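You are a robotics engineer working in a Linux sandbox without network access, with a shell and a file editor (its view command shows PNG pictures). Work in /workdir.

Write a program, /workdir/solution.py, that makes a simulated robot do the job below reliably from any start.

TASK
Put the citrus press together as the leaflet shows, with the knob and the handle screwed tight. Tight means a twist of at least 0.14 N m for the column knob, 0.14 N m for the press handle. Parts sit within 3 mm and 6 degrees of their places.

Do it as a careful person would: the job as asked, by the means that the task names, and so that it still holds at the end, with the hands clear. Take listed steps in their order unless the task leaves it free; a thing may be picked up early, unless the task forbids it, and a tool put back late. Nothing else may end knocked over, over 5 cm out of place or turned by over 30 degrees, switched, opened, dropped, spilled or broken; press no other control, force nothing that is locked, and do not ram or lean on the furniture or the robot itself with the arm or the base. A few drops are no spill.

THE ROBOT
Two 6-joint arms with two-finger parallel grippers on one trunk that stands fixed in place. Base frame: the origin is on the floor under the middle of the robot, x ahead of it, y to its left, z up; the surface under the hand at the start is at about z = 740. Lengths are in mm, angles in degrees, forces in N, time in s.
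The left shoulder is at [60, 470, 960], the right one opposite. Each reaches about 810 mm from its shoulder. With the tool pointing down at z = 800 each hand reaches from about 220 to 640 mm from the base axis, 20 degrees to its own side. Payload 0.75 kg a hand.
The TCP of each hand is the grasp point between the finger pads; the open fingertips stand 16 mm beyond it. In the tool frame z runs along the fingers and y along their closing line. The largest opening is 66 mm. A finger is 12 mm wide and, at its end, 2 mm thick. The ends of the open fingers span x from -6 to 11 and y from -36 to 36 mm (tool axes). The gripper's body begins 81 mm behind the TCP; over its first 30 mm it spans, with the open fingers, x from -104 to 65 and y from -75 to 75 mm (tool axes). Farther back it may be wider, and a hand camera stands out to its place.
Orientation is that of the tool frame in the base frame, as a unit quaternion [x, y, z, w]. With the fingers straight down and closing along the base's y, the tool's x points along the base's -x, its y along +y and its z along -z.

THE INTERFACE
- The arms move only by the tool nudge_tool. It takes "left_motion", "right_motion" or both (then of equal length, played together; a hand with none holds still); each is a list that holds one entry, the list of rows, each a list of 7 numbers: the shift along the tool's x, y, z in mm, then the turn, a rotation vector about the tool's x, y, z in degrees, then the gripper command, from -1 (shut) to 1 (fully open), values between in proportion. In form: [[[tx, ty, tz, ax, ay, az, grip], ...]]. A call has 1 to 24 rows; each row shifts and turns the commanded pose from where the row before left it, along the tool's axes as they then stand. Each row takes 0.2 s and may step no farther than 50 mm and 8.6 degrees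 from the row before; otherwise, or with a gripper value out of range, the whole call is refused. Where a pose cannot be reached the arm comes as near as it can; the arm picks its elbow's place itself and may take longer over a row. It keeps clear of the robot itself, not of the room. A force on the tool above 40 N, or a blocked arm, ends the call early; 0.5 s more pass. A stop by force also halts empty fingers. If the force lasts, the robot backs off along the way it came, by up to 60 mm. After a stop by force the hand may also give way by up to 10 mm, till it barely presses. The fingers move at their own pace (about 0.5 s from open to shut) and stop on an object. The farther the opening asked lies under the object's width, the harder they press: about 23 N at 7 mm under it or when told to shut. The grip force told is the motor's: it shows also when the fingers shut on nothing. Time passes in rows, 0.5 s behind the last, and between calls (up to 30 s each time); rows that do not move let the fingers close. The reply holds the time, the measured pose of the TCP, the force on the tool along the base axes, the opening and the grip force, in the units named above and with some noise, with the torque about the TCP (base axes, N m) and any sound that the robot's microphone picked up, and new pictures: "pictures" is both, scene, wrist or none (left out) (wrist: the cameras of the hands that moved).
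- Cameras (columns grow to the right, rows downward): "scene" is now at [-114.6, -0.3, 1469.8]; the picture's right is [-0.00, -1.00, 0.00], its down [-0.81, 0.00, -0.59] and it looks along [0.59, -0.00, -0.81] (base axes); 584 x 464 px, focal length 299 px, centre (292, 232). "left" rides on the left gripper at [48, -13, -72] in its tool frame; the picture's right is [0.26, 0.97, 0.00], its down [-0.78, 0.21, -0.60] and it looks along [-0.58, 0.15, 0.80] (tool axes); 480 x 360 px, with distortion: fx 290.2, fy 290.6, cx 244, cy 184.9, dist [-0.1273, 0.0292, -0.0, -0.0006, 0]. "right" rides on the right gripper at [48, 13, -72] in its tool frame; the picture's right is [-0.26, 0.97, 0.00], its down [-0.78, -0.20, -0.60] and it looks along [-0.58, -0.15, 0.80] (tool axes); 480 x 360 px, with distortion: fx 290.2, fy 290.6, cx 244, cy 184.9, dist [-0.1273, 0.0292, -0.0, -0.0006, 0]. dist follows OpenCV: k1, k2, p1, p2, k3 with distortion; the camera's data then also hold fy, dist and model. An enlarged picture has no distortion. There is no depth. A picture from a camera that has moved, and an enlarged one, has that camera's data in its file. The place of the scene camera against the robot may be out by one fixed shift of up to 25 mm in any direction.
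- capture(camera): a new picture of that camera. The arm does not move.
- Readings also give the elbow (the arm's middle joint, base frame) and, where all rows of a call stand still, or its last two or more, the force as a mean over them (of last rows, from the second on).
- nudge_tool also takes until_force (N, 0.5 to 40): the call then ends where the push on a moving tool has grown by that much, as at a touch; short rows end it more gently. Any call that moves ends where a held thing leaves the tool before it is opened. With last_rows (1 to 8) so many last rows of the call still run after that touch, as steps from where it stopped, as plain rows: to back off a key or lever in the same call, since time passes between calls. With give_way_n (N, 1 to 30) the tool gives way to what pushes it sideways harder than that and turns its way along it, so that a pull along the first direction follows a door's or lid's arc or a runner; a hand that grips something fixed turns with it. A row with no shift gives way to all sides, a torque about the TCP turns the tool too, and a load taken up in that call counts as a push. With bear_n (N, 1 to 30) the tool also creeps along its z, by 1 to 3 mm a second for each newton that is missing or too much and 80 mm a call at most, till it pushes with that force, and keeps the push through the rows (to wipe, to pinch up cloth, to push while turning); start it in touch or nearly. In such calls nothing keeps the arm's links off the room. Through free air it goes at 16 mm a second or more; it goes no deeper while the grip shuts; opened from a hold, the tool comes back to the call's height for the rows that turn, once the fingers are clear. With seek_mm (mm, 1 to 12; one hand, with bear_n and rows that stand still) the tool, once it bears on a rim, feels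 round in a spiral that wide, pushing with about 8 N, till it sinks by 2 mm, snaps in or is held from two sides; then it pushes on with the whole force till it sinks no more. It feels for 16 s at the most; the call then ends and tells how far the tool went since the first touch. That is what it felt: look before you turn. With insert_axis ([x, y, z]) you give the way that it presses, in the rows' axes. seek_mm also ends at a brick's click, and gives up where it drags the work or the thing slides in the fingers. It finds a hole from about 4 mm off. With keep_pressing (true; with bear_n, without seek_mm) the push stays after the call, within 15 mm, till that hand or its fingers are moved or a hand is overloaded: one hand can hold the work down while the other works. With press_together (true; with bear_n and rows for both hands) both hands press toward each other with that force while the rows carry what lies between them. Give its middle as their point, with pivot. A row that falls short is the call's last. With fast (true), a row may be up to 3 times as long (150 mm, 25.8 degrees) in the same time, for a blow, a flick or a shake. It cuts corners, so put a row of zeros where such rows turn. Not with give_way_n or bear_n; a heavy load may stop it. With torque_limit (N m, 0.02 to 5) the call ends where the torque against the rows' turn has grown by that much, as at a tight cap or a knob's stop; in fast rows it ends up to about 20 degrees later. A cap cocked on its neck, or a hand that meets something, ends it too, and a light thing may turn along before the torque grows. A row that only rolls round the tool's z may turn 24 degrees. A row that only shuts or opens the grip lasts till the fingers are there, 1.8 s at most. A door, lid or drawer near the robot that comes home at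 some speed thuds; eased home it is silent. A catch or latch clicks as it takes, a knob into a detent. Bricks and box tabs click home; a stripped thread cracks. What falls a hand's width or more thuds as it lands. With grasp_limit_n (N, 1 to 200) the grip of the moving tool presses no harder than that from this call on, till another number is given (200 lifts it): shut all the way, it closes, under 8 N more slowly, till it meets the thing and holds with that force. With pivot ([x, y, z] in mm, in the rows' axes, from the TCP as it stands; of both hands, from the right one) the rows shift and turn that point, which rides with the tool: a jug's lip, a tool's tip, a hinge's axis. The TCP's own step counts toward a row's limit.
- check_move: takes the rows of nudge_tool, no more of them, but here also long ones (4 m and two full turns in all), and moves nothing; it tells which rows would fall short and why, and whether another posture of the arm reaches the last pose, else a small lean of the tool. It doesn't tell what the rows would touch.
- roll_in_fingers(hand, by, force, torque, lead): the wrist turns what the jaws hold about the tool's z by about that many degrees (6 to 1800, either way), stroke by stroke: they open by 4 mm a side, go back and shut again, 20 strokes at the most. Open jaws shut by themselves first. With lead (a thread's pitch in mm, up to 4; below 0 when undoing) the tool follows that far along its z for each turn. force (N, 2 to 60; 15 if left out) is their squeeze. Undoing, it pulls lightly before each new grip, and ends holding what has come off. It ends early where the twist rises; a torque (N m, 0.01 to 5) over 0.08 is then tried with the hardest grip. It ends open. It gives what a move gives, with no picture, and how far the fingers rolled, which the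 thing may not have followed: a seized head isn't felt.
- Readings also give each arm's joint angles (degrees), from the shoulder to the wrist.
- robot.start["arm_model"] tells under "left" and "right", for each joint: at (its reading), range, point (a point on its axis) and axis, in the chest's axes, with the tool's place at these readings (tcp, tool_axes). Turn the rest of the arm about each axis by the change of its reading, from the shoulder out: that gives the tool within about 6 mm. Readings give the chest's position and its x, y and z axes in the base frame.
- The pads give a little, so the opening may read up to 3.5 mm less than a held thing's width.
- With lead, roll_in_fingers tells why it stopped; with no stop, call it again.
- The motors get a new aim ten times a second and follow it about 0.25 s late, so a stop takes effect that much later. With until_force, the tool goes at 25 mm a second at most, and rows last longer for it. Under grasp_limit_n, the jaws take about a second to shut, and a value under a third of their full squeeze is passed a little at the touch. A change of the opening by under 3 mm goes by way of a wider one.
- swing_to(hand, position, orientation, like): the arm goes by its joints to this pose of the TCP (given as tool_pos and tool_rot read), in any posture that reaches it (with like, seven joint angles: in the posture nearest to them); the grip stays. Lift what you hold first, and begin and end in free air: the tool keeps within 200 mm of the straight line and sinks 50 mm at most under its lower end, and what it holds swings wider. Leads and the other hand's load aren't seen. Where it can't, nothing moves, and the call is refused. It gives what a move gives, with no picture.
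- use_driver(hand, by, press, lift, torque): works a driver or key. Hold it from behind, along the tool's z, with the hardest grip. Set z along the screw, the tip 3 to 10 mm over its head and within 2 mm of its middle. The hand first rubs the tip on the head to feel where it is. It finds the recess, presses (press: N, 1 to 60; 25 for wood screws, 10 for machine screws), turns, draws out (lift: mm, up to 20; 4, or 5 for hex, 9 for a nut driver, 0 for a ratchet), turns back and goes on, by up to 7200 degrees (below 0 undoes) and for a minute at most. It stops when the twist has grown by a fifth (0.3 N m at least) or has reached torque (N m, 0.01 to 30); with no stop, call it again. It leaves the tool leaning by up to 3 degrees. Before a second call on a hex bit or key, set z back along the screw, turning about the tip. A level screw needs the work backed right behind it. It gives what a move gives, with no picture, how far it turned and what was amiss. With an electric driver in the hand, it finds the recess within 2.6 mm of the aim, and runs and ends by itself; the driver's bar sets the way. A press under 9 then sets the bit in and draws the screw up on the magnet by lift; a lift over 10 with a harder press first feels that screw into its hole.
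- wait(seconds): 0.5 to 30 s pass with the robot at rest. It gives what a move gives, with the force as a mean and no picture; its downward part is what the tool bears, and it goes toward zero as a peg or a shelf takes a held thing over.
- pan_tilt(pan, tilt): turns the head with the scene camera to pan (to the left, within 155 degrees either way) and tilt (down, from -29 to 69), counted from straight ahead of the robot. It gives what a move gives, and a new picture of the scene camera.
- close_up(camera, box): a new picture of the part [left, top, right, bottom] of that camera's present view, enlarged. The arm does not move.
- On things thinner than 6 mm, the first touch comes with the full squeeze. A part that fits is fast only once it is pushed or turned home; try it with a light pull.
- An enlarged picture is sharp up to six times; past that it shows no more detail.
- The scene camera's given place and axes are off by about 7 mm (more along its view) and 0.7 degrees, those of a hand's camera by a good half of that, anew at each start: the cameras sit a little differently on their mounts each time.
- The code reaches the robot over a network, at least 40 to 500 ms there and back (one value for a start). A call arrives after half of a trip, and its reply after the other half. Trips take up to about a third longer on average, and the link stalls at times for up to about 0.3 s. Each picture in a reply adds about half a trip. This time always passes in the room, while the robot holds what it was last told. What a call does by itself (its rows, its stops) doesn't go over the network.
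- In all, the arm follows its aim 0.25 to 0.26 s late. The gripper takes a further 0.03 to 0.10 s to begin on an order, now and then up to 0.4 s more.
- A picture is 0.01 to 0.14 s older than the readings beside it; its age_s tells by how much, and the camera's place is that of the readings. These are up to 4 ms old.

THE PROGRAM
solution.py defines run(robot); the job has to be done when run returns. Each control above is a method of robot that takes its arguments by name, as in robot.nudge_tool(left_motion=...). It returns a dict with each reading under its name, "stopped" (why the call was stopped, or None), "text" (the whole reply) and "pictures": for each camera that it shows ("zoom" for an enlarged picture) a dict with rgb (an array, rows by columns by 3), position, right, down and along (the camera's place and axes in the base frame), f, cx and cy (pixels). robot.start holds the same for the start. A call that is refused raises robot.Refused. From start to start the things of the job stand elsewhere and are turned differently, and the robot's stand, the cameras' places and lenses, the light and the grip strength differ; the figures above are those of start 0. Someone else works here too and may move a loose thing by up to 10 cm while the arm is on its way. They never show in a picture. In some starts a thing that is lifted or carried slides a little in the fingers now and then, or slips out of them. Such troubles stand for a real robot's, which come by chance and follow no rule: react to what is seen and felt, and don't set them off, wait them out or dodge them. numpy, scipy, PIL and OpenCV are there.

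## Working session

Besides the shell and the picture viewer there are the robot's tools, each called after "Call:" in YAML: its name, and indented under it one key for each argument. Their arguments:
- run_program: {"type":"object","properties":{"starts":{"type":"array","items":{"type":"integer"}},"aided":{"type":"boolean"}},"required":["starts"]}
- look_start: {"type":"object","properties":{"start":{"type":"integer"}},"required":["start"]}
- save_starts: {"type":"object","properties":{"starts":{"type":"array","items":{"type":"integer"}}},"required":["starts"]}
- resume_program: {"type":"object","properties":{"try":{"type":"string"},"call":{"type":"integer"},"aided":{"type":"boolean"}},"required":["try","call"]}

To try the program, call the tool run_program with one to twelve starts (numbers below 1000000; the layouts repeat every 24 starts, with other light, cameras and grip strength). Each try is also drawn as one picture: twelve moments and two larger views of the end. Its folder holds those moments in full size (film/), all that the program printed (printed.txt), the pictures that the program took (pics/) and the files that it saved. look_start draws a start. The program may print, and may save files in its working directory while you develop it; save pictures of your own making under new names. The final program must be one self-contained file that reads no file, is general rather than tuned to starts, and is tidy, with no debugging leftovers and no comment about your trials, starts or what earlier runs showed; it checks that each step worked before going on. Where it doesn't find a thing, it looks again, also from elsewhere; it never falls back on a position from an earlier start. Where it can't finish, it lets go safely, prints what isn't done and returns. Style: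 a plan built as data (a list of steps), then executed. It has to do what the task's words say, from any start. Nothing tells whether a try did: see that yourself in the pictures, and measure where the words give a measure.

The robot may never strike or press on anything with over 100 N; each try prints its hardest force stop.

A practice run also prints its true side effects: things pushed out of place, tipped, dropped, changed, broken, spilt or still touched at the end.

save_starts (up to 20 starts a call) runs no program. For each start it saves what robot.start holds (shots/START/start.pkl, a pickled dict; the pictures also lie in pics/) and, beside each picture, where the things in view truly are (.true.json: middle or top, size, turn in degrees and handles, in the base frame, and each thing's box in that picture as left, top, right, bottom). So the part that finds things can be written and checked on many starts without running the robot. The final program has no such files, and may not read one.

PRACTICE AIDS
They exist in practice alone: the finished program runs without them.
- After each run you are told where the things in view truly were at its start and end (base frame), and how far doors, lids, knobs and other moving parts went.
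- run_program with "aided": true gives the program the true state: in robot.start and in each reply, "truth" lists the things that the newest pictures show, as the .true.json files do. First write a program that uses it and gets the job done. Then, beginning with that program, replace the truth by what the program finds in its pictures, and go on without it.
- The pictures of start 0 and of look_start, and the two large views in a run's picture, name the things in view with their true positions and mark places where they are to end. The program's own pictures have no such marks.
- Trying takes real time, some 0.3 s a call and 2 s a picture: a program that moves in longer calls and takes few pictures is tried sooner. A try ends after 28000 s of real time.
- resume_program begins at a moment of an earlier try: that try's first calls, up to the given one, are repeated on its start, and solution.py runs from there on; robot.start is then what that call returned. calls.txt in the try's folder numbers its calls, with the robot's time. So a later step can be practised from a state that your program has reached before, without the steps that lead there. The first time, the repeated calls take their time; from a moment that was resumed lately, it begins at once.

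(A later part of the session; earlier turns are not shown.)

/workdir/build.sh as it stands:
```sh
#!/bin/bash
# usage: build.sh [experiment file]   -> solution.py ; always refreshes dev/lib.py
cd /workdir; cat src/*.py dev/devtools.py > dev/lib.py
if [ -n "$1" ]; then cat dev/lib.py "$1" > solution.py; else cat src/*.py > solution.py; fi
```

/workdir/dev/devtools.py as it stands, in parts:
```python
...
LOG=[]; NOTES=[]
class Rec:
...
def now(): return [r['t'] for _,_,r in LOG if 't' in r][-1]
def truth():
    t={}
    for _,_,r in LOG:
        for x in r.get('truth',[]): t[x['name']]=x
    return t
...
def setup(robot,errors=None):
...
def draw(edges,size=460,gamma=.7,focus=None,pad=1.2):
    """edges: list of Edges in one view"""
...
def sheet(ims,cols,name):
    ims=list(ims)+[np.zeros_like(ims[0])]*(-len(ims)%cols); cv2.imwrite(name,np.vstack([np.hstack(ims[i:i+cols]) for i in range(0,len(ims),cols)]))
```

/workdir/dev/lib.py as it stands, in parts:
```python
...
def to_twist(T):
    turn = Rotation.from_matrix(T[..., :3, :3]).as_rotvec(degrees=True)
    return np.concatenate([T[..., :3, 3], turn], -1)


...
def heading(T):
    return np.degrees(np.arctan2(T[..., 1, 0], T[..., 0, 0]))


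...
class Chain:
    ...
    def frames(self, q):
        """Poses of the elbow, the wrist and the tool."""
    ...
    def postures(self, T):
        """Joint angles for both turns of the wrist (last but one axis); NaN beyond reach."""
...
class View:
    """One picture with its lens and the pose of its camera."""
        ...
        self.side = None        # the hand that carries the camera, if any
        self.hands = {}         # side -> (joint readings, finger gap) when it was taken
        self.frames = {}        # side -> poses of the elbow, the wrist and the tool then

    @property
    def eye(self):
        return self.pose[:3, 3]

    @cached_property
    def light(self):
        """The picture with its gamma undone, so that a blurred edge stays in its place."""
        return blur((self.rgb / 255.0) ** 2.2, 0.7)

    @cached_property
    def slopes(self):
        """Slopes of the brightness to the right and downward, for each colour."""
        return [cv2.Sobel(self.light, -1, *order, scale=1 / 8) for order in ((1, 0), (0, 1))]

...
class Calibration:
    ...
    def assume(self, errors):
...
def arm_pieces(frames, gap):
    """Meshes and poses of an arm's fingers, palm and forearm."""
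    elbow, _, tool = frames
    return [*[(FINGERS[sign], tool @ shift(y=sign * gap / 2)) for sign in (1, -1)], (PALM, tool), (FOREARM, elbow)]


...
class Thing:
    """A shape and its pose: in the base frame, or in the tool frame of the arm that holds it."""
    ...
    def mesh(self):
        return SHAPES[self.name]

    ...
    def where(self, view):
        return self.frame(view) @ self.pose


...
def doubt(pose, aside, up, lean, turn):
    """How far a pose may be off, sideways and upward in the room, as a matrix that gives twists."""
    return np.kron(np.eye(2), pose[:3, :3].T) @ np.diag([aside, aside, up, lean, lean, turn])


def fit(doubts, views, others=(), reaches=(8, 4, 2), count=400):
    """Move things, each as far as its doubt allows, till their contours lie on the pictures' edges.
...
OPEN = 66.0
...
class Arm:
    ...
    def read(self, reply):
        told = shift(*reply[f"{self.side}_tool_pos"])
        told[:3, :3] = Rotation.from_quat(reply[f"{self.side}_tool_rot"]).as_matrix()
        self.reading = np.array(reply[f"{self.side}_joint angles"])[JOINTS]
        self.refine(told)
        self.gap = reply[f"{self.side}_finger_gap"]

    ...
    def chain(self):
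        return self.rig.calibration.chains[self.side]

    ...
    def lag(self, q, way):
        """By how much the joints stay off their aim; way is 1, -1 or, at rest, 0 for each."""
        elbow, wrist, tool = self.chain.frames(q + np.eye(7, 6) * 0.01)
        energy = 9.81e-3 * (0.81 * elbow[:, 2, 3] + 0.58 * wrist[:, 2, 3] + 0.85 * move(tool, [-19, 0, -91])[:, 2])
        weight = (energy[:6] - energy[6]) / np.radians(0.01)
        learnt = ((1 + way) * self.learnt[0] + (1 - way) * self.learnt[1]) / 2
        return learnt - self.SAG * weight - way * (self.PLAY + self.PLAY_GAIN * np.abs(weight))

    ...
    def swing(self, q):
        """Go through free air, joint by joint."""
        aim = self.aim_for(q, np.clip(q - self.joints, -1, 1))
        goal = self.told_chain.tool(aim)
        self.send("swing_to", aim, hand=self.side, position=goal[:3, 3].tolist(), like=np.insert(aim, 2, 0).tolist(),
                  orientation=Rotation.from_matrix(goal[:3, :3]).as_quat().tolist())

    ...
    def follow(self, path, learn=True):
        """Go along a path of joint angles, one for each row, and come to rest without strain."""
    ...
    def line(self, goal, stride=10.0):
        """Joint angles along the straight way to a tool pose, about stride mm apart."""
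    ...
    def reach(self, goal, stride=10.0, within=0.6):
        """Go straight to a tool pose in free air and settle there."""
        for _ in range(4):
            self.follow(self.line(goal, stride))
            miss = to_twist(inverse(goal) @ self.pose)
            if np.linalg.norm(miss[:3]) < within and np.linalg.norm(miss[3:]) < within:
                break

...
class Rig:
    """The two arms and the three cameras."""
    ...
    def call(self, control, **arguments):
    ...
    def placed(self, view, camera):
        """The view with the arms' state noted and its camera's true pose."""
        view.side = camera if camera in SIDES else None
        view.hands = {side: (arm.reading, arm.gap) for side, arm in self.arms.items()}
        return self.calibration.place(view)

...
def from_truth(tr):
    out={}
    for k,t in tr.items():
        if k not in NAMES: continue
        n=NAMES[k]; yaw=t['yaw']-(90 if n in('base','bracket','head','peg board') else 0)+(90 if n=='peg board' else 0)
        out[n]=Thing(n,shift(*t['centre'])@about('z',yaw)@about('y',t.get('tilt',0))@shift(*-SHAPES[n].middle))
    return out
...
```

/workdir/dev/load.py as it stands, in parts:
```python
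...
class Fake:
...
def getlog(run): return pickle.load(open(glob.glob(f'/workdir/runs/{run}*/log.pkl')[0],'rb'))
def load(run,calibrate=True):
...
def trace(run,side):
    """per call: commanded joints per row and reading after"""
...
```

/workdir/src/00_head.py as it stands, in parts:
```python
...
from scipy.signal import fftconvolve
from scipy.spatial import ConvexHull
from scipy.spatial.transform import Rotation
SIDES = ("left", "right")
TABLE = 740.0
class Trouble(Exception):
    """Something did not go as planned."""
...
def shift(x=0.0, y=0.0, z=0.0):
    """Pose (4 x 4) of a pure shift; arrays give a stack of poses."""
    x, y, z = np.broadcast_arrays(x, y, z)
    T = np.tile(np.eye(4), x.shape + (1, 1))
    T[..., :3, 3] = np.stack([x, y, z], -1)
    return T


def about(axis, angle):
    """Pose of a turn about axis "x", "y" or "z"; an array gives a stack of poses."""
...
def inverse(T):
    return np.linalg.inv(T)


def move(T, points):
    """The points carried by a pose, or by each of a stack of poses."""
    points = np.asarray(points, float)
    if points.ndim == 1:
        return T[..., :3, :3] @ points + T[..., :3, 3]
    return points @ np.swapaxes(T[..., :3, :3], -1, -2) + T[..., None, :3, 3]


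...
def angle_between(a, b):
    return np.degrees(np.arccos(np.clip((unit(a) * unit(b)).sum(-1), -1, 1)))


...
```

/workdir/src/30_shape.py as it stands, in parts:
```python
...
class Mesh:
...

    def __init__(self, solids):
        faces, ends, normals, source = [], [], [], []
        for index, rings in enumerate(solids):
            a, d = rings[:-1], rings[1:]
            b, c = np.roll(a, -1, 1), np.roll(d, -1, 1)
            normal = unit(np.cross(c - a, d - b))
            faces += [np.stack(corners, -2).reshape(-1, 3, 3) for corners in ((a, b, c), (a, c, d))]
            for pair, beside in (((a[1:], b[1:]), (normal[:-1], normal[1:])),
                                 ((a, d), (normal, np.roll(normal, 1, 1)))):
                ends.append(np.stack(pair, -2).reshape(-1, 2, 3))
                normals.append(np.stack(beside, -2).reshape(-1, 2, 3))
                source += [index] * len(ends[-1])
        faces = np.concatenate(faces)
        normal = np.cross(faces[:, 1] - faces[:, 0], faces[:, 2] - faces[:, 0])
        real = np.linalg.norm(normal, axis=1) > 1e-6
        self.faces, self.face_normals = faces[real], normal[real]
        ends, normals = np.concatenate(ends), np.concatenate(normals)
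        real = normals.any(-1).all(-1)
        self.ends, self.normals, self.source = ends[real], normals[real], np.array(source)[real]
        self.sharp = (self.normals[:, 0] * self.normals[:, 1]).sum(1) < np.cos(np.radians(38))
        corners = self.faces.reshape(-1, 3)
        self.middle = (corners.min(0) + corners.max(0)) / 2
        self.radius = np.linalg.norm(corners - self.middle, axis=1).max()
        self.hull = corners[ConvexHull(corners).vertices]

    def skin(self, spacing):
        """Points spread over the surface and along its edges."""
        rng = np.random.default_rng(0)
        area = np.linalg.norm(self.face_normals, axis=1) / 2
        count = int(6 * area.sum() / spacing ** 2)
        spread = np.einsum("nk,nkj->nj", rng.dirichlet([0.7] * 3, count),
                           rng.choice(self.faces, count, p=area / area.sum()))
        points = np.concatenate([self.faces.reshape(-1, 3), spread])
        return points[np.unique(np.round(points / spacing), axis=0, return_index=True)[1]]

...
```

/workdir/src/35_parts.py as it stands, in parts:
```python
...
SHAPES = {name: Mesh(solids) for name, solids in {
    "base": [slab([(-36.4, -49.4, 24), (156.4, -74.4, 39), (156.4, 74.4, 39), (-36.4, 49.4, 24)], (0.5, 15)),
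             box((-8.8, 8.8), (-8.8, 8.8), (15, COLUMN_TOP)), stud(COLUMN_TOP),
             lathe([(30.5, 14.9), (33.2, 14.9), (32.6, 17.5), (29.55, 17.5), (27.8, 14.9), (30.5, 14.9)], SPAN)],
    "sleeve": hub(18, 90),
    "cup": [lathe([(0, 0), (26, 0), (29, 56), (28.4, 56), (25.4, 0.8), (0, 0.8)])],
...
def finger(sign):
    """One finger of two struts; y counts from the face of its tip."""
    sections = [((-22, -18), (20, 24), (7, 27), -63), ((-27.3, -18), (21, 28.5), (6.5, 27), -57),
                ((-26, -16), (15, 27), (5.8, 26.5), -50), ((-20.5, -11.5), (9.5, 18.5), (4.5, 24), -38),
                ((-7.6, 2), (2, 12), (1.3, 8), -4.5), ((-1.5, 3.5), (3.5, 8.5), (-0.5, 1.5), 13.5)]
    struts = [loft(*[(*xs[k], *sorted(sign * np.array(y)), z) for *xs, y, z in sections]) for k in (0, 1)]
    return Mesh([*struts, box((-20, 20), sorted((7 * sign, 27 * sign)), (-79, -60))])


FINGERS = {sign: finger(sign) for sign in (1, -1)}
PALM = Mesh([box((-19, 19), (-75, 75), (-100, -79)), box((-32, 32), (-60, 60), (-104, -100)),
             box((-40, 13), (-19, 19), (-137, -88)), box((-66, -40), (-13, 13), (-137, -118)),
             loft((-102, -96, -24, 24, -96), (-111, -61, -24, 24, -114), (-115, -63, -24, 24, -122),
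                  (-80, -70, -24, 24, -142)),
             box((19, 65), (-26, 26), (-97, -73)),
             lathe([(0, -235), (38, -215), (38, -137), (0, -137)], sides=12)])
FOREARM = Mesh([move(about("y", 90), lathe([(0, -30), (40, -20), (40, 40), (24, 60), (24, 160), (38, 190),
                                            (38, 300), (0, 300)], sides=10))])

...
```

```bash
cd /workdir; cat runs/007_start0/printed.txt; tail -30 runs/007_start0/calls.txt; cat tools_mont.py
```

```text
{'left': 5, 'right': 6} [-3.031, 14.509, -2.566, 0.851, 0.097, 0.517, -1.636, -0.293, -0.208, 0.626, -0.028, -0.78, -3.323, 2.018, -2.53, 3.793, -0.043, -0.041, 0.045, -0.808, -0.042, 0.29, 3.113, -0.819, -1.265, -0.08, -3.402, 4.485, -0.359, -0.372, -0.312]
peek [ 493.43   77.12 1050.89] [42.97 15.41 84.99 -4.59 29.72  5.89]
peek [ 467.5    47.24 1027.49] [ 58.24  20.77  90.24 -75.73  39.84  93.35]
peek [468.45  48.08 900.43] [  46.92   34.28   73.78   -3.98   47.18 -171.01]
peek [540.72 245.11 901.05] [ 23.93  21.91  96.38   5.73  31.98 169.88]
peek [555.08 225.34 856.96] [ 24.4   32.2  116.71 171.64  39.12   4.58]
swing [-0.17 -1.45 -0.76  0.08] 115.7
(0, 0, 0) [ 1.09  0.36 -0.36  0.12] 117.8
(0, 0, 0) [ 0.13 -0.54 -0.05  0.13] 119.9
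(0, 0, -30) [-0.71 -0.81 -1.58  0.28] 122.1
(0, 0, -30) [ 0.15  0.57 -0.22  0.17] 124.3
(0, 0, -60) [-1.3  -0.36 -0.26  0.11] 127.1
(2, 0, 0) [-0.1   0.72 -0.07  0.09] 128.9
(-1, 0, 0) [-0.23 -0.08  0.45  0.36] 130.7
(0, 1, 0) [1.48 0.24 1.43 0.28] 132.6
(0, 0, 1) [ 0.07 -0.89  0.03  0.12] 134.3
(0, 0, -1) [0.7  0.13 0.03 0.2 ] 136.2
(0.5, 0.5, 0) [-1.24 -1.51 -0.47  0.38] 138.0
(0, 0, 100) [0.63 0.89 1.33 0.12] 142.0
(20, 0, 0) [-0.36  1.4  -0.17  0.4 ] 144.0
(-20, 0, 0) [ 0.56  0.24 -1.03  0.04] 146.0
creep [ 0.28  0.45 -0.51  0.1 ] [[ 0.08 -0.08  0.   -0.05  0.12  0.45]
 [-0.27  0.24 -0.06 -0.45 -0.23  0.02]]
base heading -171.0
grasp -81.0 [  29.19   58.69   63.69   85.44   45.61 -111.74]
gap 17.9
lift 5 [-0.63  1.31 -4.99  0.37] 17.9
lift 10 [-0.63  1.51 -9.97  0.6 ] 17.9
lift 20 [ -1.34   4.41 -19.71   1.51] 17.9
lift 30 [ -2.15   5.99 -29.59   2.14] 18.2
lift 45 [ -2.46   7.38 -44.31   3.07] 18.1
^^^^^^
  File "solution.py", line 674, in follow
    self.play([self.aim_for(start, 0.8 * ways[1]), *map(self.aim_for, path, ways[1:]),
    ~~~~~~~~~^^^^^^^^^^^^^^^^^^^^^^^^^^^^^^^^^^^^^^^^^^^^^^^^^^^^^^^^^^^^^^^^^^^^^^^^^
               *[self.aim_for(path[-1], ways[-1])] * 2, self.aim_for(path[-1], ways[0])])
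               ^^^^^^^^^^^^^^^^^^^^^^^^^^^^^^^^^^^^^^^^^^^^^^^^^^^^^^^^^^^^^^^^^^^^^^^^^^
  File "solution.py", line 666, in play
    self.send("nudge_tool", batch[-1], **{f"{self.side}_motion": [rows]}, **options)
    ~~~~~~~~~^^^^^^^^^^^^^^^^^^^^^^^^^^^^^^^^^^^^^^^^^^^^^^^^^^^^^^^^^^^^^^^^^^^^^^^
  File "solution.py", line 655, in send
    reply = self.rig.call(control, **arguments)
  File "solution.py", line 717, in call
    raise Trouble(f"{control} was refused: {refusal}") from None
<run_path>.Trouble: nudge_tool was refused: row 1 steps farther than a row can; nothing moved

70 119.9 s nudge_tool
71 122.1 s nudge_tool
72 124.3 s nudge_tool
73 127.1 s nudge_tool
74 128.9 s nudge_tool
75 130.7 s nudge_tool
76 132.6 s nudge_tool
77 134.3 s nudge_tool
78 136.2 s nudge_tool
79 138.0 s nudge_tool
80 142.0 s nudge_tool
81 144.0 s nudge_tool
82 146.0 s nudge_tool
83 156.8 s wait
84 160.3 s swing_to
85 162.9 s nudge_tool
86 164.7 s nudge_tool
87 166.6 s nudge_tool
88 168.4 s nudge_tool
89 168.7 s capture
90 171.5 s nudge_tool
91 173.3 s nudge_tool
92 174.6 s nudge_tool
93 175.0 s close_up
94 176.9 s nudge_tool
95 178.9 s nudge_tool
96 181.1 s nudge_tool
97 183.5 s nudge_tool
98 186.1 s nudge_tool
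99 186.4 s close_up
import cv2, numpy as np
def montage(ims, cols, out, labels=None):
    h=max(i.shape[0] for i in ims); w=max(i.shape[1] for i in ims)
    rows=(len(ims)+cols-1)//cols
    M=np.zeros((rows*h,cols*w,3),np.uint8)
    for k,i in enumerate(ims):
        i=i.copy()
        if labels: cv2.putText(i,str(labels[k]),(4,18),0,0.6,(0,255,255),2)
        M[k//cols*h:k//cols*h+i.shape[0],k%cols*w:k%cols*w+i.shape[1]]=i
    cv2.imwrite(out,M)
```

```bash
cd /workdir; cat > dev/t11.py <<'E'
from load import *
tr=trace('007_start0','left')
rig=Rig(Fake(getlog('007_start0')[0][2])); a=rig.arms['left']; print(a.told_chain.limits.T, a.told_chain.upper,a.told_chain.fore,a.told_chain.bend)
prev=None
for i,n,t,aims,aim,rd,r in tr:
    if 68<=i<=84 and aims is not None:
        pa=aims[-2] if len(aims)>1 else aims[-1]
        print(i,len(aims),'moved',rd-prev,' push-rd',pa-rd+a.lag(rd,np.zeros(6)))
    prev=rd
print(rd)
E
cd dev; python3 t11.py
```

```text
[[-175. -104.    2. -175. -105. -175.]
 [ 175.   70.  178.  175.  126.  175.]] 305.87843990709774 299.95087931193 11.226404490528008
68 1 moved [   5.52  -26.94   -1.08 -250.31  -43.89   71.41]  push-rd [ 0.05 -1.19 -0.42 -2.64 -0.31  2.55]
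69 5 moved [-0.36 -0.01 -0.03 -0.56 -0.31  0.33]  push-rd [-0.05 -1.18  0.53 -2.08 -0.01  2.21]
70 5 moved [ 0.27 -0.1   0.08  0.89  0.32 -0.81]  push-rd [ 0.14 -1.22  0.51 -3.37  0.2   3.42]
71 7 moved [ -0.01   3.31   2.44  41.97  -3.32 -42.43]  push-rd [-0.16  0.9   0.5   1.11 -0.05 -1.04]
72 7 moved [ -0.19   3.58   1.8   14.58  -4.8  -14.42]  push-rd [-0.03  0.95  0.55  1.51 -0.22 -1.82]
73 10 moved [  0.22   8.77   2.27  10.32 -10.81 -11.28]  push-rd [ 0.06  1.02  0.3   0.88  0.06 -0.67]
74 5 moved [-0.31  0.22 -0.53 -0.4   0.37  0.69]  push-rd [-0.01  1.06 -0.56 -1.13  0.24  1.16]
75 5 moved [ 0.05 -0.05  0.25 -0.35 -0.54  0.07]  push-rd [ 0.15 -1.25  0.19  1.31  0.51 -0.94]
76 5 moved [-0.1  -0.11 -0.23  0.54  0.5   0.03]  push-rd [ 0.02 -1.2  -0.35  0.82  0.17  0.28]
77 5 moved [ 0.09 -0.06  0.04 -0.72  0.2   0.18]  push-rd [ 0.08 -1.26  0.36 -0.88  0.08  1.03]
78 5 moved [-0.02  0.15  0.02  0.83 -0.1  -0.47]  push-rd [-0.03  1.01  0.46  0.38  0.24 -0.64]
79 5 moved [-0.03 -0.    0.08 -1.47 -0.08  1.03]  push-rd [-0.14 -0.77  0.44 -0.24  0.19  0.46]
80 15 moved [ -0.29 -13.8   -4.65 -35.55  16.5   36.34]  push-rd [ 0.05 -1.1  -0.34  0.67  0.14 -0.44]
81 6 moved [ -1.41   2.77  -3.87 -16.28   0.06  15.73]  push-rd [ 0.04  1.17 -0.41  1.98 -0.21 -1.97]
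82 6 moved [  1.51  -2.47   3.9   17.79  -0.12 -17.31]  push-rd [ 0.17 -1.29  0.47  0.18  0.   -0.2 ]
84 1 moved [  -3.93   33.17  -43.35  123.7    56.94 -145.31]  push-rd [-0.16  1.36 -0.67 -0.12  0.32 -0.11]
[  29.2    57.27   64.06   80.61   46.09 -103.52]
```

```bash
cd /workdir; python3 - <<'E'
import re
s=open('src/00_head.py').read()
s=s.replace("from scipy.spatial import ConvexHull","from scipy.spatial import ConvexHull, cKDTree")
open('src/00_head.py','w').write(s)
s=open('src/30_shape.py').read()
s=s.replace("    def __init__(self, solids):\n","    def __init__(self, solids, spacing=4.0):\n        self.spacing = spacing\n")
s=s.replace("    def skin(self, spacing):","    @cached_property\n    def skin(self):")
s=s.replace("/ spacing ** 2)","/ self.spacing ** 2)").replace("np.round(points / spacing)","np.round(points / self.spacing)")
open('src/30_shape.py','w').write(s)
s=open('src/35_parts.py').read()
s=s.replace("(-79, -60))])","(-79, -60))], 5)").replace("sides=12)])","sides=12)], 12)").replace("sides=10))])","sides=10))], 18)")
open('src/35_parts.py','w').write(s)
E
cat > src/55_plan.py <<'E'
# ---------------------------------------------------------------- grips

BACK = 45.0     # how far from a part the open hand starts and ends


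@dataclass
class Pinch:
    """A place on a part for the fingers, and the headings from which they may come."""

    place: tuple
    width: float
    headings: tuple = (0,)
    cost: float = 0.0
    spare: float = 10.0     # room on each side when they are open


@dataclass
class Grip:
    """The tool's pose in a part's axes, and how far the fingers open to let go."""

    pose: np.ndarray
    width: float
    opening: float
    cost: float


ROUND = 24      # a round part is tried in so many turns
ALL_WAYS, BOTH_WAYS = tuple(range(0, 360, 15)), (0, 180)


@dataclass
class Part:
    """What the program knows about handling a part."""

    name: str
    turns: int              # in how many turns about its axis it is the same
    pinches: list
    rests: tuple = (0,)     # tilts in which it may be put down on the table

    @cached_property
    def alike(self):
        return about("z", np.arange(self.turns) * 360 / self.turns)

    @cached_property
    def grips(self):
        """All grips at which the hand touches the part with its pads alone."""
        tree, found = cKDTree(SHAPES[self.name].skin), []
        for pinch in self.pinches:
            opening = min(pinch.width + 2 * pinch.spare, OPEN)
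            body = np.concatenate([PALM.skin, *[p[p[:, 2] < -25] for p in finger_points(pinch.width)]])
            tips = np.concatenate(finger_points(pinch.width + 7))
            for way, tilt, roll, (depth, cost) in itertools.product(
                    pinch.headings, range(0, 150, 6), BOTH_WAYS, ((2, 0), (9, 0.5))):
                pose = (shift(*pinch.place) @ about("z", way) @ about("y", 180 - tilt) @ about("z", roll)
                        @ shift(-3, 0, -depth))
                if all(np.isinf(tree.query(move(pose, points), distance_upper_bound=room)[0]).all()
                       for points, room in ((tips, 2.2), (body, 3))):
                    found.append(Grip(pose, pinch.width, opening, pinch.cost + cost))
        return found


def finger_points(gap):
    return [FINGERS[sign].skin + [0, sign * gap / 2, 0] for sign in (1, -1)]


PARTS = {part.name: part for part in (
    Part("sleeve", 4, [Pinch((0, 0, z), 36, ALL_WAYS[:6], cost) for z, cost in ((50, 0), (72, 0.2))]),
    Part("cup", ROUND, [Pinch((0, 0, 44), 56.7, cost=0.3), Pinch((0, 28.3, 47), 1, BOTH_WAYS, 0.6)]),
    Part("bracket", 1, [Pinch((0, 0, 18), 42, ALL_WAYS, 0.3), Pinch((34, 0, 7), 21.6, BOTH_WAYS)]),
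    Part("funnel", ROUND, [Pinch((0, 45.8, 46), 1, BOTH_WAYS)], (37,)),
    Part("strainer", ROUND, [Pinch((0, 0, 11), 46.5, spare=5.5)]),
    Part("spring", ROUND, [Pinch((0, 0, z), 35.4, cost=cost) for z, cost in ((42, 0), (58, 0.2))]),
    Part("head", 1, [Pinch((0, 0, 28), 42, ALL_WAYS, 1.0), Pinch((46, 0, 37), 22, BOTH_WAYS)]),
    Part("knob", ROUND, [Pinch((0, 0, 22), 33)], (0, 72)),
    Part("handle", ROUND, [Pinch((0, 0, z), 26, cost=cost) for z, cost in ((55, 0), (78, 0.1))]),
)}


# ---------------------------------------------------------------- planning

def ramp(value, least, enough):
    """A cost that is nil from enough on, rises to 1 at least and is infinite below that."""
    return np.where(value >= least, np.clip((enough - value) / (enough - least), 0, 1) ** 2, np.inf)


def strain(chain, q):
    """Cost of postures that are near a joint's end, a straight wrist or a straight elbow."""
    margin = np.minimum(q - chain.limits[:, 0], chain.limits[:, 1] - q).min(-1)
    bend = np.abs(q[..., 4])
    return (ramp(margin, 4, 20) + ramp(bend, 0, 30) + ramp(q[..., 2], 28, 70) + ramp(-bend, -112, -90)
            + (q[..., 3] / 500) ** 2 + (q[..., 5] / 800) ** 2)


def postures_along(chain, poses):
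    """Postures for a row of tool poses (first axis), for both turns of the wrist, and the cost of each."""
    q = chain.postures(poses)
    jump = np.abs(np.diff(q, axis=0)).max((0, -1), initial=0)
    return q, strain(chain, q).max(0) + ramp(-jump, -70, -30)


class Space:
    """All that one arm must keep clear of: the table, the robot's stand and the given meshes."""

    def __init__(self, arm, pieces):
        self.chain = arm.chain
        self.tree = cKDTree(np.concatenate([move(pose, mesh.skin) for mesh, pose in pieces]))

    def clearance(self, points, most):
        stand = np.maximum(215 - points[:, 2] + 845, points[:, 0] - 200).min()
        return min(self.tree.query(points, distance_upper_bound=most)[0].min(), points[:, 2].min() - TABLE, most, stand)

    def room(self, q, gap, load=None, most=25):
        """Least distance of the fingers, and that of the rest of the arm and its load."""
        elbow, wrist, tool = self.chain.frames(q)
        palm = move(tool, PALM.skin)
        local = move(inverse(wrist), palm)
        folded = np.linalg.norm(local[local[:, 0] < -45, 1:], axis=1).min(initial=100) - 25
        body = [palm, move(elbow, FOREARM.skin[FOREARM.skin[:, 0] > 60])]
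        if load:
            body.append(move(tool @ load.pose, load.mesh.skin[::3]))
        return (self.clearance(move(tool, np.concatenate(finger_points(gap))), most),
                min(self.clearance(np.concatenate(body), most), folded))

    def crowding(self, path, gap):
        """Cost of coming near to things in these postures."""
        worst = 0
        for q in path:
            fingers, body = self.room(q, gap)
            worst = max(worst, ramp(fingers, 2.3, 9) + 1.5 * ramp(body, 5, 20))
            if np.isinf(worst):
                break
        return worst

    def route(self, start, goal, gap, load=None):
        """Postures to swing through, so that all keeps well clear on the way."""
        wanted = [min(*self.room(q, gap, load, 30)) for q in (start, goal)]

        def free(a, b):
            count = int(np.abs((b - a) * [11, 11, 8, 4, 4, 2.5]).sum() / 25) + 2
            for part in sorted(np.linspace(0, 1, count + 1)[1:], key=lambda p: abs(p - 0.5)):
                q = a + part * (b - a)
                need = min(24, *[0.75 * room + 0.6 * np.abs(q - end).max() for room, end in zip(wanted, (start, goal))])
                if min(self.room(q, gap, load, need)) < need:
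                    return False
            return True

        rng = np.random.default_rng(0)
        trees = [[start]], [[goal]]     # each holds the ways that lead out from its end
        if free(start, goal):
            return [goal]
        for attempt in range(400):
            own, other = trees[attempt % 2], trees[1 - attempt % 2]
            way = own[rng.integers(len(own))]
            q = way[-1] + rng.normal([0, -14, 0, 0, 0, 0], [10, 12, 12, 12, 12, 15])
            if np.isfinite(strain(self.chain, q)) and free(way[-1], q):
                own.append([*way, q])
                back = min(other, key=lambda way: np.abs(way[-1] - q).max())
                if free(q, back[-1]):
                    way = (own[-1] + back[::-1])[::1 if own is trees[0] else -1]
                    for k in range(len(way) - 2, 0, -1):
                        if free(way[k - 1], way[k + 1]):
                            del way[k]
                    return way[1:]
        raise Trouble("there is no free way for the arm")


@dataclass
class Stance:
    """A pose of a part, and how far it goes straight up from there before it is free."""

    pose: np.ndarray
    rise: float = 55.0
    cost: float = 0.0

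    def tools(self, grips, count=2):
        """Tool poses from the open hand's start, over the grip itself, to the part lifted clear."""
        at = self.pose @ grips
        return np.array([*[at @ shift(z=-d) for d in np.linspace(BACK, 0, count, endpoint=False)],
                         *[shift(z=h) @ at for h in np.linspace(0, self.rise, count + 1)]])


@dataclass
class Hold:
    """An arm's hold on a part in a stance."""

    stance: Stance
    side: str
    grip: Grip
    turn: np.ndarray        # which of the part's like turns
    postures: np.ndarray    # from the open hand's start to the part lifted clear


def plan_carry(part, stances, spaces):
    """The holds, two for each carry, that bring a part from the first stance to the second.

    It may be put down in the further stances, for another grip or the other hand. Holds are
    checked for room only when they turn out to be the cheapest.
    """
    grips = part.alike @ np.array([grip.pose for grip in part.grips])[:, None]
    low = np.concatenate([PALM.hull, FINGERS[1].hull + [0, 18, 0], FINGERS[-1].hull - [0, 18, 0]])
    cost = np.full((len(stances), len(SIDES), *grips.shape[:2], 2), np.inf)
    for s, stance in enumerate(stances):
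        rows = (stance.pose @ grips)[..., 2, :]
        above = (rows[..., :3] @ low.T).min(-1) + rows[..., 3] > TABLE + 2
        for a, side in enumerate(SIDES):
            cost[s, a, above] = postures_along(spaces[side].chain, stance.tools(grips[above]))[1] + stance.cost / 2
    cost = cost.reshape(*cost.shape[:3], -1) + np.array([grip.cost / 2 for grip in part.grips])[:, None]
    best, checked = cost.min(-1), {}
    for _ in range(4000):
        to_go = [np.where(np.arange(len(stances)) == 1, 0, np.inf)]
        onward = []
        for _ in range(3 if len(stances) > 2 else 1):
            onward.append((best + to_go[-1][:, None, None]).min(0))
            to_go.append(np.minimum(to_go[0], (best + onward[-1]).min((1, 2))))
        if np.isinf(to_go[-1][0]):
            break
        s, keys = 0, []
        while s != 1:
            to_go.pop()
            a, k = np.unravel_index((best[s] + onward.pop()).argmin(), best.shape[1:])
            ends = s, (best[:, a, k] + to_go[-1]).argmin()
            keys += [(end, a, k, cost[end, a, k].argmin()) for end in ends]
            s = ends[1]
        if all(key in checked for key in keys):
            return [checked[key] for key in keys], sum(cost[key] for key in keys)
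        for key in set(keys) - set(checked):
            s, a, k, m = key
            space, grip = spaces[SIDES[a]], part.grips[k]
            path = space.chain.postures(stances[s].tools(grips[k, m // 2], 4))[:, m % 2]
            cost[key] += space.crowding([path[4], *path], grip.opening) if np.isfinite(path).all() else np.inf
            best[s, a, k] = cost[s, a, k].min()
            checked[key] = Hold(stances[s], SIDES[a], grip, part.alike[m // 2], path)
    return None, np.inf
E
./build.sh; cat > dev/plan0.py <<'E'
from load import *
import json
def layout(n):
    st=pickle.load(open(f'/workdir/shots/{n}/start.pkl','rb')); tr={}
    for f in glob.glob(f'/workdir/shots/{n}/pics/*.true.json'):
        d=json.load(open(f))
        for t in (d if isinstance(d,list) else d['things']): tr[t['name']]=t
    return st,tr
HOME={'sleeve':(0,15),'cup':(95,15),'bracket':(0,105),'funnel':(95,79),'strainer':(95,115),'spring':(0,133),'head':(0,208),'handle':(85,251.6),'knob':(0,256)}
def spots(part,things):
    out=[]; tree=cKDTree(np.concatenate([move(t.pose,t.mesh.skin)[:,:2] for t in things.values() if t.name!=part.name])); m=SHAPES[part.name]
    P=np.array([(x,y) for x in range(345,620,15) for y in range(-330,340,15)],float); r=np.linalg.norm((m.hull-m.middle)[:,:2],axis=1).max()
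    d=tree.query(P)[0]-r; ok=(d>15)&(P[:,0]-r*.6>300); P,d=P[ok],d[ok]
    for y in (-250,-120,0,120,250):
        k=(np.linalg.norm(P-[380,y],axis=1)-2*np.minimum(d,50)).argmin()
        for tilt in part.rests:
            for yaw in ([0] if part.turns==ROUND and tilt==0 else range(0,360//(1 if tilt else part.turns),30)):
                T=about('z',yaw)@about('y',tilt)@shift(*-m.middle); out.append(Stance(shift(*P[k],TABLE-move(T,m.hull)[:,2].min())@T,cost=2))
    return out
if __name__=='__main__':
  for p in PARTS.values():
    t=time.time(); print(p.name,len(p.grips),round(time.time()-t,1),end='; ')
  print()
  for n in map(int,sys.argv[1:]):
    st,tr=layout(n); rig=Rig(Fake(st)); th=from_truth(tr); B=th['base'].pose; line=f'{n} col {B[0,3]:.0f},{B[1,3]:.0f} '
    for name,(x,z) in HOME.items():
        if name not in th: line+=f'| {name} unseen '; th[name]=Thing(name,B@shift(x,0,z)); continue
        part=PARTS[name]; t=time.time()
        spaces={s:Space(rig.arms[s],[(t.mesh,t.pose) for t in th.values() if t.name!=name]) for s in SIDES}
        rise={'sleeve':265,'bracket':175,'spring':147,'head':72,'funnel':50}.get(name,30)
        ss=[Stance(th[name].pose),Stance(B@shift(x,0,z),rise)]
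        h,c=plan_carry(part,ss,spaces)
        if c>3: h,c=plan_carry(part,ss+spots(part,th),spaces)
        def d(h): T=h.grip.pose; return f'{h.side[0].upper()}{angle_between(T[:3,2],np.array([0,0,-1.])):.0f}w{h.grip.width:.0f}'
        line+=f'| {name[:3]} {"NONE" if h is None else ",".join(d(x) for x in h[::2])} {c:.1f} {time.time()-t:.0f}s '
        th[name].pose=B@shift(x,0,z)
    print(line,flush=True)
E
cd dev; time python3 plan0.py 0 1 2
```

```text
sleeve 1200 1.1; cup 135 0.2; bracket 1305 1.6; funnel 27 0.2; strainer 29 0.1; spring 200 0.1; head 857 1.5; knob 100 0.1; handle 200 0.1; Traceback (most recent call last):
  File "/workdir/dev/plan0.py", line 32, in <module>
    h,c=plan_carry(part,ss,spaces)
        ~~~~~~~~~~^^^^^^^^^^^^^^^^
  File "/workdir/dev/lib.py", line 1101, in plan_carry
    a, k = np.unravel_index((best[s] + onward.pop()).argmin(), best.shape[1:])
                                       ~~~~~~~~~~^^
IndexError: pop from empty list

real	0m6.702s
user	0m6.675s
sys	0m0.196s
```

```bash
cd /workdir; python3 - <<'E'
s=open('src/55_plan.py').read()
s=s.replace("""    return (ramp(margin, 4, 20) + ramp(bend, 0, 30) + ramp(q[..., 2], 28, 70) + ramp(-bend, -112, -90)
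            + (q[..., 3] / 500) ** 2 + (q[..., 5] / 800) ** 2)""","""    return (ramp(margin, 4, 20) + ramp(bend, 0, 30) + ramp(q[..., 2], 28, 70) + ramp(-bend, -112, -90)
            + 0.15 * ramp(-np.abs(q[..., 3]), -180, 0))""")
open('src/55_plan.py','w').write(s)
E
./build.sh; cd dev; (time python3 plan0.py 0 1 2 3 4 5 6 7 8 9 10 11 > ../tmp/a.txt 2>&1 &  python3 plan0.py 12 13 14 15 16 17 18 19 20 21 22 23 > ../tmp/b.txt 2>&1; wait); cat ../tmp/a.txt ../tmp/b.txt
```

```text
sleeve 1200 1.3; cup 135 0.2; bracket 1305 2.2; funnel 27 0.2; strainer 29 0.1; spring 200 0.2; head 857 2.2; knob 100 0.1; handle 200 0.2; 
0 col 559,27 | sle L60w36 0.1 0s | cup L30w57 0.3 0s | bra L54w42 1.0 1s | fun R36w1 0.7 2s | str R24w46 1.2 5s | spr L60w35 0.4 0s | hea NONE inf 1s | han R66w26 0.0 0s | kno R0w33,R42w33,R78w33 2.5 12s 
1 col 511,-30 | sle L54w36 0.9 3s | cup R18w57 0.3 0s | bra L0w42,L54w42 3.8 12s | fun R12w1 0.6 6s | str R12w46 0.8 7s | spr L54w35 0.2 1s | hea L24w22,R48w22,R36w42 7.5 14s | han R60w26 0.0 0s | kno R48w33 0.5 2s 
2 col 514,-52 | sle L60w36 0.4 5s | cup R24w57 0.3 1s | bra L54w42 1.3 1s | fun R18w1 0.5 10s | str R6w46 0.8 15s | spr L72w35 0.3 1s | hea L12w22,R42w22,R24w22 5.9 3s | han R42w26 0.0 1s | kno R54w33 0.1 4s 
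3 col 511,70 | sle L60w36 0.1 1s | cup L30w57 0.3 1s | bra L54w42 1.1 2s | fun NONE inf 13s | str R30w46 1.4 10s | spr L42w35 0.0 0s | hea L30w42 1.4 0s | han R72w26 0.1 1s | kno R54w33 1.1 2s 
4 col 483,8 | sle L60w36 0.8 13s | cup L48w57 0.4 1s | bra L36w42,L54w42 3.7 20s | fun R36w1 2.4 1s | str R24w46,L12w46 4.1 14s | spr L48w35 0.4 2s | hea L36w22 0.2 0s | han R66w26 0.2 1s | kno R48w33 0.1 1s 
5 col 511,120 | sle L60w36 0.0 1s | cup L36w57 0.4 0s | bra L54w42 1.0 3s | fun L18w1 0.9 7s | str L0w46 0.7 7s | spr L42w35 0.0 0s | hea L18w22 0.4 0s | han L12w26 0.4 7s | kno L30w33 1.1 3s 
6 col 561,-16 | sle R60w36 0.6 3s | cup R30w57 0.3 0s | bra L18w42,L54w42 4.6 11s | fun R24w1 0.6 3s | str R24w46 1.1 3s | spr L60w35 0.2 1s | hea NONE inf 1s | han R60w26 0.0 0s | kno R60w33 0.3 1s 
7 col 495,63 | sle L72w36 0.3 1s | cup R36w57 0.3 0s | bra L0w42,L54w42 3.7 30s | fun R30w1 0.6 1s | str R30w46 1.3 4s | spr L42w35 0.0 0s | hea L18w22 0.8 0s | han R66w26 0.0 0s | kno R54w33 0.7 0s 
8 col 477,56 | sle L66w36 0.2 1s | cup L30w57 0.3 4s | bra L48w42 3.8 18s | fun R30w1 0.6 2s | str R18w46 1.0 6s | spr L42w35 0.0 0s | hea L24w42 1.4 0s | han R66w26 0.0 0s | kno R54w33 0.6 1s 
9 col 510,120 | sle L66w36 0.2 2s | cup L18w57 0.3 1s | bra L54w42 1.6 5s | fun R36w1 0.9 0s | str L24w46 1.7 3s | spr L42w35 0.0 0s | hea L12w22 0.6 0s | han R78w26 0.3 1s | kno R60w33 3.0 0s 
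10 col 505,113 | sle L66w36 0.1 1s | cup R42w57 0.5 0s | bra L54w42 2.9 4s | fun R36w1 0.8 2s | str R30w46 1.8 5s | spr L42w35 0.0 0s | hea L18w22 0.3 0s | han R90w26 0.5 2s | kno R60w33 2.7 0s 
11 col 511,70 | sle L60w36 0.4 5s | cup L30w57 0.3 0s | bra L54w42 1.2 3s | fun R36w1 0.6 0s | str R30w46 1.4 6s | spr L42w35 0.0 0s | hea L36w42 2.7 1s | han R72w26 0.0 0s | kno R96w33 1.0 3s 
sleeve 1200 1.3; cup 135 0.3; bracket 1305 2.3; funnel 27 0.2; strainer 29 0.1; spring 200 0.2; head 857 2.2; knob 100 0.1; handle 200 0.2; 
12 col 500,66 | sle L60w36 0.1 2s | cup L30w57 0.3 1s | bra L0w42,L54w42 3.7 57s | fun R36w1 0.6 1s | str R30w46 1.4 2s | spr L42w35 0.0 0s | hea L18w22 0.8 0s | han R60w26 0.1 1s | kno R54w33 0.7 1s 
13 col 491,16 | sle R54w36 0.8 8s | cup L12w57 0.3 0s | bra L42w42,L54w42 4.0 15s | fun R30w1 0.6 2s | str R18w46 0.9 8s | spr L54w35 0.1 0s | hea L36w42 3.0 0s | han R54w26 0.0 0s | kno R48w33 1.5 2s 
14 col 492,132 | sle L60w36 0.1 1s | cup L12w57 0.3 1s | bra L48w42 1.8 11s | fun R36w1 1.1 0s | str L24w46 1.6 5s | spr L36w35 1.3 6s | hea L30w22,L12w22 3.0 1s | han NONE inf 3s | kno R60w33 2.9 0s 
15 col 521,78 | sle L60w36 0.1 1s | cup L30w57 0.3 1s | bra L54w42 2.3 3s | fun R36w1 0.7 1s | str R30w46 1.4 5s | spr L60w35 0.1 1s | hea L24w22 1.0 1s | han R66w26 0.2 2s | kno R60w33 2.0 1s 
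16 col 611,20 | sle L66w36 1.5 2s | cup R42w57 0.4 0s | bra L54w42 1.4 1s | fun R36w1 0.7 0s | str R30w46 1.6 4s | spr L72w35 0.4 1s | hea L60w22 1.1 0s | han R72w26 0.1 0s | kno R66w33 1.8 1s 
17 col 622,11 | sle L72w36 1.0 0s | cup L36w57 0.3 0s | bra L42w42,L54w42 4.8 4s | fun R36w1 0.7 0s | str R36w46 1.7 4s | spr L66w35 0.6 1s | hea L0w22,L12w22,L60w22 2.8 2s | han R72w26 0.1 0s | kno R0w33,R30w33,L90w33 2.5 8s 
18 col 452,122 | sle L60w36 0.0 1s | cup L36w57 0.3 3s | bra L48w42 1.8 11s | fun R30w1 1.1 1s | str R30w46 2.2 6s | spr L36w35 0.0 1s | hea L6w22 0.6 0s | han R72w26 0.1 1s | kno NONE inf 1s 
19 col 464,60 | sle L60w36 0.4 4s | cup R24w57 0.3 0s | bra L54w42 1.1 2s | fun R24w1 0.6 6s | str R18w46 1.0 14s | spr L42w35 0.0 0s | hea L18w42 1.5 1s | han R60w26 0.0 1s | kno R54w33 0.5 1s 
20 col 471,29 | sle L54w36 1.0 8s | cup R30w57 0.3 0s | bra L42w42,L48w42 4.4 11s | fun R30w1 0.6 2s | str R24w46 1.1 8s | spr L42w35 0.0 0s | hea L24w42 1.7 1s | han R66w26 0.0 0s | kno R54w33 0.0 0s 
21 col 523,71 | sle L60w36 0.6 4s | cup L30w57 0.3 2s | bra L0w42,L54w42 3.7 30s | fun R36w1 0.6 1s | str R30w46 1.3 5s | spr L66w35 0.2 1s | hea L24w22 0.7 0s | han R72w26 0.1 0s | kno R60w33 0.8 1s 
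22 col 542,38 | sle L60w36 0.2 1s | cup L24w57 0.3 0s | bra L42w42,L54w42 4.0 9s | fun R30w1 0.6 2s | str R24w46 1.1 4s | spr L60w35 0.0 0s | hea L42w42 1.8 0s | han R66w26 0.0 0s | kno R66w33 1.5 2s 
23 col 555,-66 | sle L72w36 1.1 0s | cup R12w57 0.3 0s | bra NONE inf 1s | fun R24w1 0.5 0s | str R12w46 0.8 10s | spr L66w35 0.6 1s | hea L24w22,R36w22 3.1 1s | han R42w26 0.0 1s | kno NONE inf 7s 
real	6m12.318s
user	6m4.671s
sys	0m0.945s
```

```bash
cd /workdir; cat > src/70_work.py <<'E'
# ---------------------------------------------------------------- handling

def other(side):
    return SIDES[1 - SIDES.index(side)]


class Bench:
    """The robot at its table, and what it knows of the things there."""

    def __init__(self, rig):
        self.rig, self.arms = rig, rig.arms
        self.things = {}

    def where(self, thing):
        return thing.pose if thing.holder is None else self.arms[thing.holder].pose @ thing.pose

    def load(self, side):
        return next((thing for thing in self.things.values() if thing.holder == side), None)

    def pieces(self, side, without=None, partner=None):
        """Meshes and poses of what stands in one arm's way; partner is a posture of the other arm."""
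        arm = self.arms[other(side)]
        return [*[(thing.mesh, self.where(thing)) for thing in self.things.values()
                  if thing is not without and thing.holder != side],
                *arm_pieces(arm.chain.frames(arm.joints if partner is None else partner), arm.gap)]

    def travel(self, side, goal):
        """Swing an arm to a posture, round all that is in the way."""
        arm = self.arms[side]
        if np.abs(goal - arm.joints).max() < 3:
            return
        for q in Space(arm, self.pieces(side)).route(arm.joints, goal, arm.gap, self.load(side)):
            for part in np.linspace(arm.joints, q, int(np.abs(q - arm.joints).max() / 100) + 2)[1:]:
                arm.swing(part)

    def viewpoint(self, side, point, elevation, sweep=(), besides=()):
        """A posture in which a hand's camera sees the point, from another side than the given eyes."""
        arm = self.arms[side]
        way, rise, distance, roll, offset = (a.ravel() for a in np.meshgrid(
            np.arange(0, 360, 10), elevation + np.array([-12, 0, 12]), (190, 240, 300), (0, 90, 180, 270), (8, 20)))
        frame = shift(*point) @ about("z", way) @ about("y", 90 + rise) @ shift(z=-distance) @ about("z", roll - 90)
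        tools = frame @ about("x", -offset) @ inverse(self.rig.calibration.mounts[side])
        q, cost = postures_along(arm.chain, tools[None])
        cost = cost + 0.001 * np.abs(q[0] - arm.joints).sum(-1)
        cost += (((rise - elevation) / 20) ** 2 + (distance / 400) ** 2)[:, None]
        for eye in besides:
            cost += 1.5 * np.cos(np.radians(way) - np.arctan2(*(point - eye)[1::-1]))[:, None] ** 2
        near = Space(arm, [*self.pieces(side), *sweep])
        for k, turn in zip(*np.unravel_index(np.nan_to_num(cost, nan=np.inf).argsort(None), cost.shape)):
            if not np.isfinite(cost[k, turn]):
                break
            sight = np.linspace(frame[k, :3, 3], point - 45 * frame[k, :3, 2], 16)
            if near.clearance(sight, 20) > 16 and min(near.room(q[0, k, turn], OPEN, most=30)) >= 30:
                return q[0, k, turn]
        return None

    def measure(self, doubts, views, reaches=(8, 4, 2)):
        return fit(doubts, views, list(self.things.values()), reaches)
E
cat >> dev/devtools.py <<'E'
def save_state(bench,name):
    rig=bench.rig; r=rig.robot; rig.robot=None; n=len(LOG)-1+getattr(bench,'calls0',0); c0=getattr(bench,'calls0',0); bench.calls0=n
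    pickle.dump(bench,open(f'state_{name}.pkl','wb')) if False else pickle.dump(dict(errors=rig.calibration.errors,start={k:v for k,v in START[0].items() if k!='truth'},n=n,
        things={k:(t.name,t.pose,t.holder) for k,t in bench.things.items()},arms={s:(a.aim,a.opening,a.learnt) for s,a in rig.arms.items()},lens=[r['pictures']['scene'] for m,_,r in LOG if m=='pan_tilt'][-1] if any(m=='pan_tilt' for m,_,_ in LOG) else START[1]),open(f'state_{name}.pkl','wb'))
    rig.robot=r; bench.calls0=c0; print('state',name,'call',n,'t',now())
START=[]
def begin(robot,state=None,errors=None,cls=None):
    cls=cls or Bench
    if state is None:
        START.append(robot.start); return cls(setup(robot,errors))
    d=pickle.load(open(state,'rb')); START.extend([d['start'],d['lens']]); rec=Rec(robot); first=rec.start; rec.start=d['start']; LOG[0]=('start',{},{**d['start'],**{k:v for k,v in first.items() if k!='pictures'}})
    rig=Rig(rec); rig.calibration.assume(d['errors']); rig.lenses['scene']=View(d['lens'])
    for s,a in rig.arms.items(): a.aim,a.opening,a.learnt=d['arms'][s]
    rig.call('wait',seconds=.5)
    b=cls(rig); b.things={k:Thing(*v) for k,v in d['things'].items()}; b.calls0=d['n']; return b
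SHEETS=[]
def show(res,label='',size=380):
    for j in range(len(next(iter(res.values())))):
        im=draw([e[j] for e in res.values()],size); cv2.putText(im,label,(4,16),0,.5,(0,255,0),1); SHEETS.append(im)
    for k in range(0,len(SHEETS),12): sheet(SHEETS[k:k+12],4,f'sheet{k//12}.png')
E
cat > dev/exp5.py <<'E'
HOME={'sleeve':(0,15),'cup':(95,15),'bracket':(0,105),'funnel':(95,79),'strainer':(95,115),'spring':(0,133),'head':(0,208),'handle':(85,251.6),'knob':(0,256)}
def flat(thing,z=TABLE): thing.pose=shift(*thing.pose[:2,3],z)@about('z',heading(thing.pose))
def refit(b,name,span=None,reaches=(14,7,3,2),extra=()):
    t=b.things[name]; v=b.rig.look('scene',move(t.pose,t.mesh.middle),span or max(2.4*t.mesh.radius,100))
    r=b.measure({t:doubt(t.pose,8,.5,.3,5)},[v,*extra],reaches); show(r,name); return r
def err(b,thing,goal):
    d=to_twist(inverse(goal)@b.where(thing)); return d
def goto(b,thing,goal,stride=10,learn=True):
    arm=b.arms[thing.holder]; arm.follow(arm.line(goal@inverse(thing.pose),stride),learn); return err(b,thing,goal)
@guarded
def run(robot):
    b=begin(robot,errors=np.load('/workdir/runs/007_start0/cal.npy')); rig=b.rig
    rig.look('scene'); b.things=from_truth(truth())
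    for n in b.things:
        p=b.things[n].pose; refit(b,n); print(n,to_twist(inverse(p)@b.things[n].pose))
    save_state(b,'found')
    base=b.things['base']; name='sleeve'; th=b.things[name]; x,z=HOME[name]
    spaces={s:Space(b.arms[s],b.pieces(s,th)) for s in SIDES}
    holds,c=plan_carry(PARTS[name],[Stance(th.pose),Stance(base.pose@shift(x,0,z),265)],spaces); h,h2=holds; arm=b.arms[h.side]
    print(h.side,c,h.postures[[0,4,-1]],h2.postures[[0,4,-1]])
    b.travel(h.side,h.postures[0]); arm.fingers(h.grip.opening)
    refit(b,name,extra=[rig.look(h.side)],reaches=(8,4,2))
    G=th.pose@h.turn@h.grip.pose; arm.reach(G@shift(z=-BACK)); arm.reach(G); print('at grip',to_twist(inverse(G)@arm.pose)); arm.fingers(0); print('gap',arm.gap,to_twist(inverse(G)@arm.pose))
    th.pose=inverse(arm.pose)@th.pose@h.turn; th.holder=h.side
    arm.follow(arm.line(shift(z=55)@arm.pose)); print('gap',arm.gap)
    b.travel(h.side,h2.postures[-1])
    at=lambda height: base.pose@shift(x,0,height)@h2.turn
    top=move(base.pose,[0,0,262]); eye=rig.placed(rig.lenses['scene'],'scene').eye
    sweep=[p for q in h2.postures for p in arm_pieces(arm.chain.frames(q),50)]
    o=other(h.side); q=b.viewpoint(o,top,15,sweep,[eye,(arm.pose@rig.calibration.mounts[h.side])[:3,3]]); print('observer',q); b.travel(o,q)
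    save_state(b,'hover'); print(h2.turn[:2,:2])
    def look(label,reaches):
        vs=[rig.look('scene',top+[0,0,45],140),rig.look(o,top+[0,0,25],130),rig.look(h.side)]
        p=th.pose; pb=base.pose; r=b.measure({th:doubt(b.where(th),3,3,2,5),base:doubt(base.pose,2,1,.2,.3)},vs,reaches); show(r,label)
        print(label,'in hand',to_twist(inverse(p)@th.pose),'base',to_twist(inverse(pb)@base.pose))
    print(goto(b,th,at(276))); look('hover',(12,6,3,2)); print(err(b,th,at(276)))
    print(goto(b,th,at(276)),goto(b,th,at(259))); look('low',(4,2)); print(err(b,th,at(259)))
    for k in range(4): print('servo',goto(b,th,at(259)))
    look('low2',(4,2)); print(err(b,th,at(259))); save_state(b,'low')
    e=goto(b,th,at(246),3,False); print('down',e)
    look('in',(4,2)); print(err(b,th,at(246)))
    if e[2]<4:
        for hh in (200,120,40,13): print(hh,goto(b,th,at(hh),10,False))
        arm.follow([arm.joints],False); th.pose=b.where(th); th.holder=None; arm.fingers(h.grip.opening); arm.follow(arm.line(arm.pose@shift(z=-BACK)))
        refit(b,name); print(to_twist(inverse(base.pose)@th.pose)); save_state(b,'sleeve')
E
./build.sh dev/exp5.py
```

```text
(no output)
```

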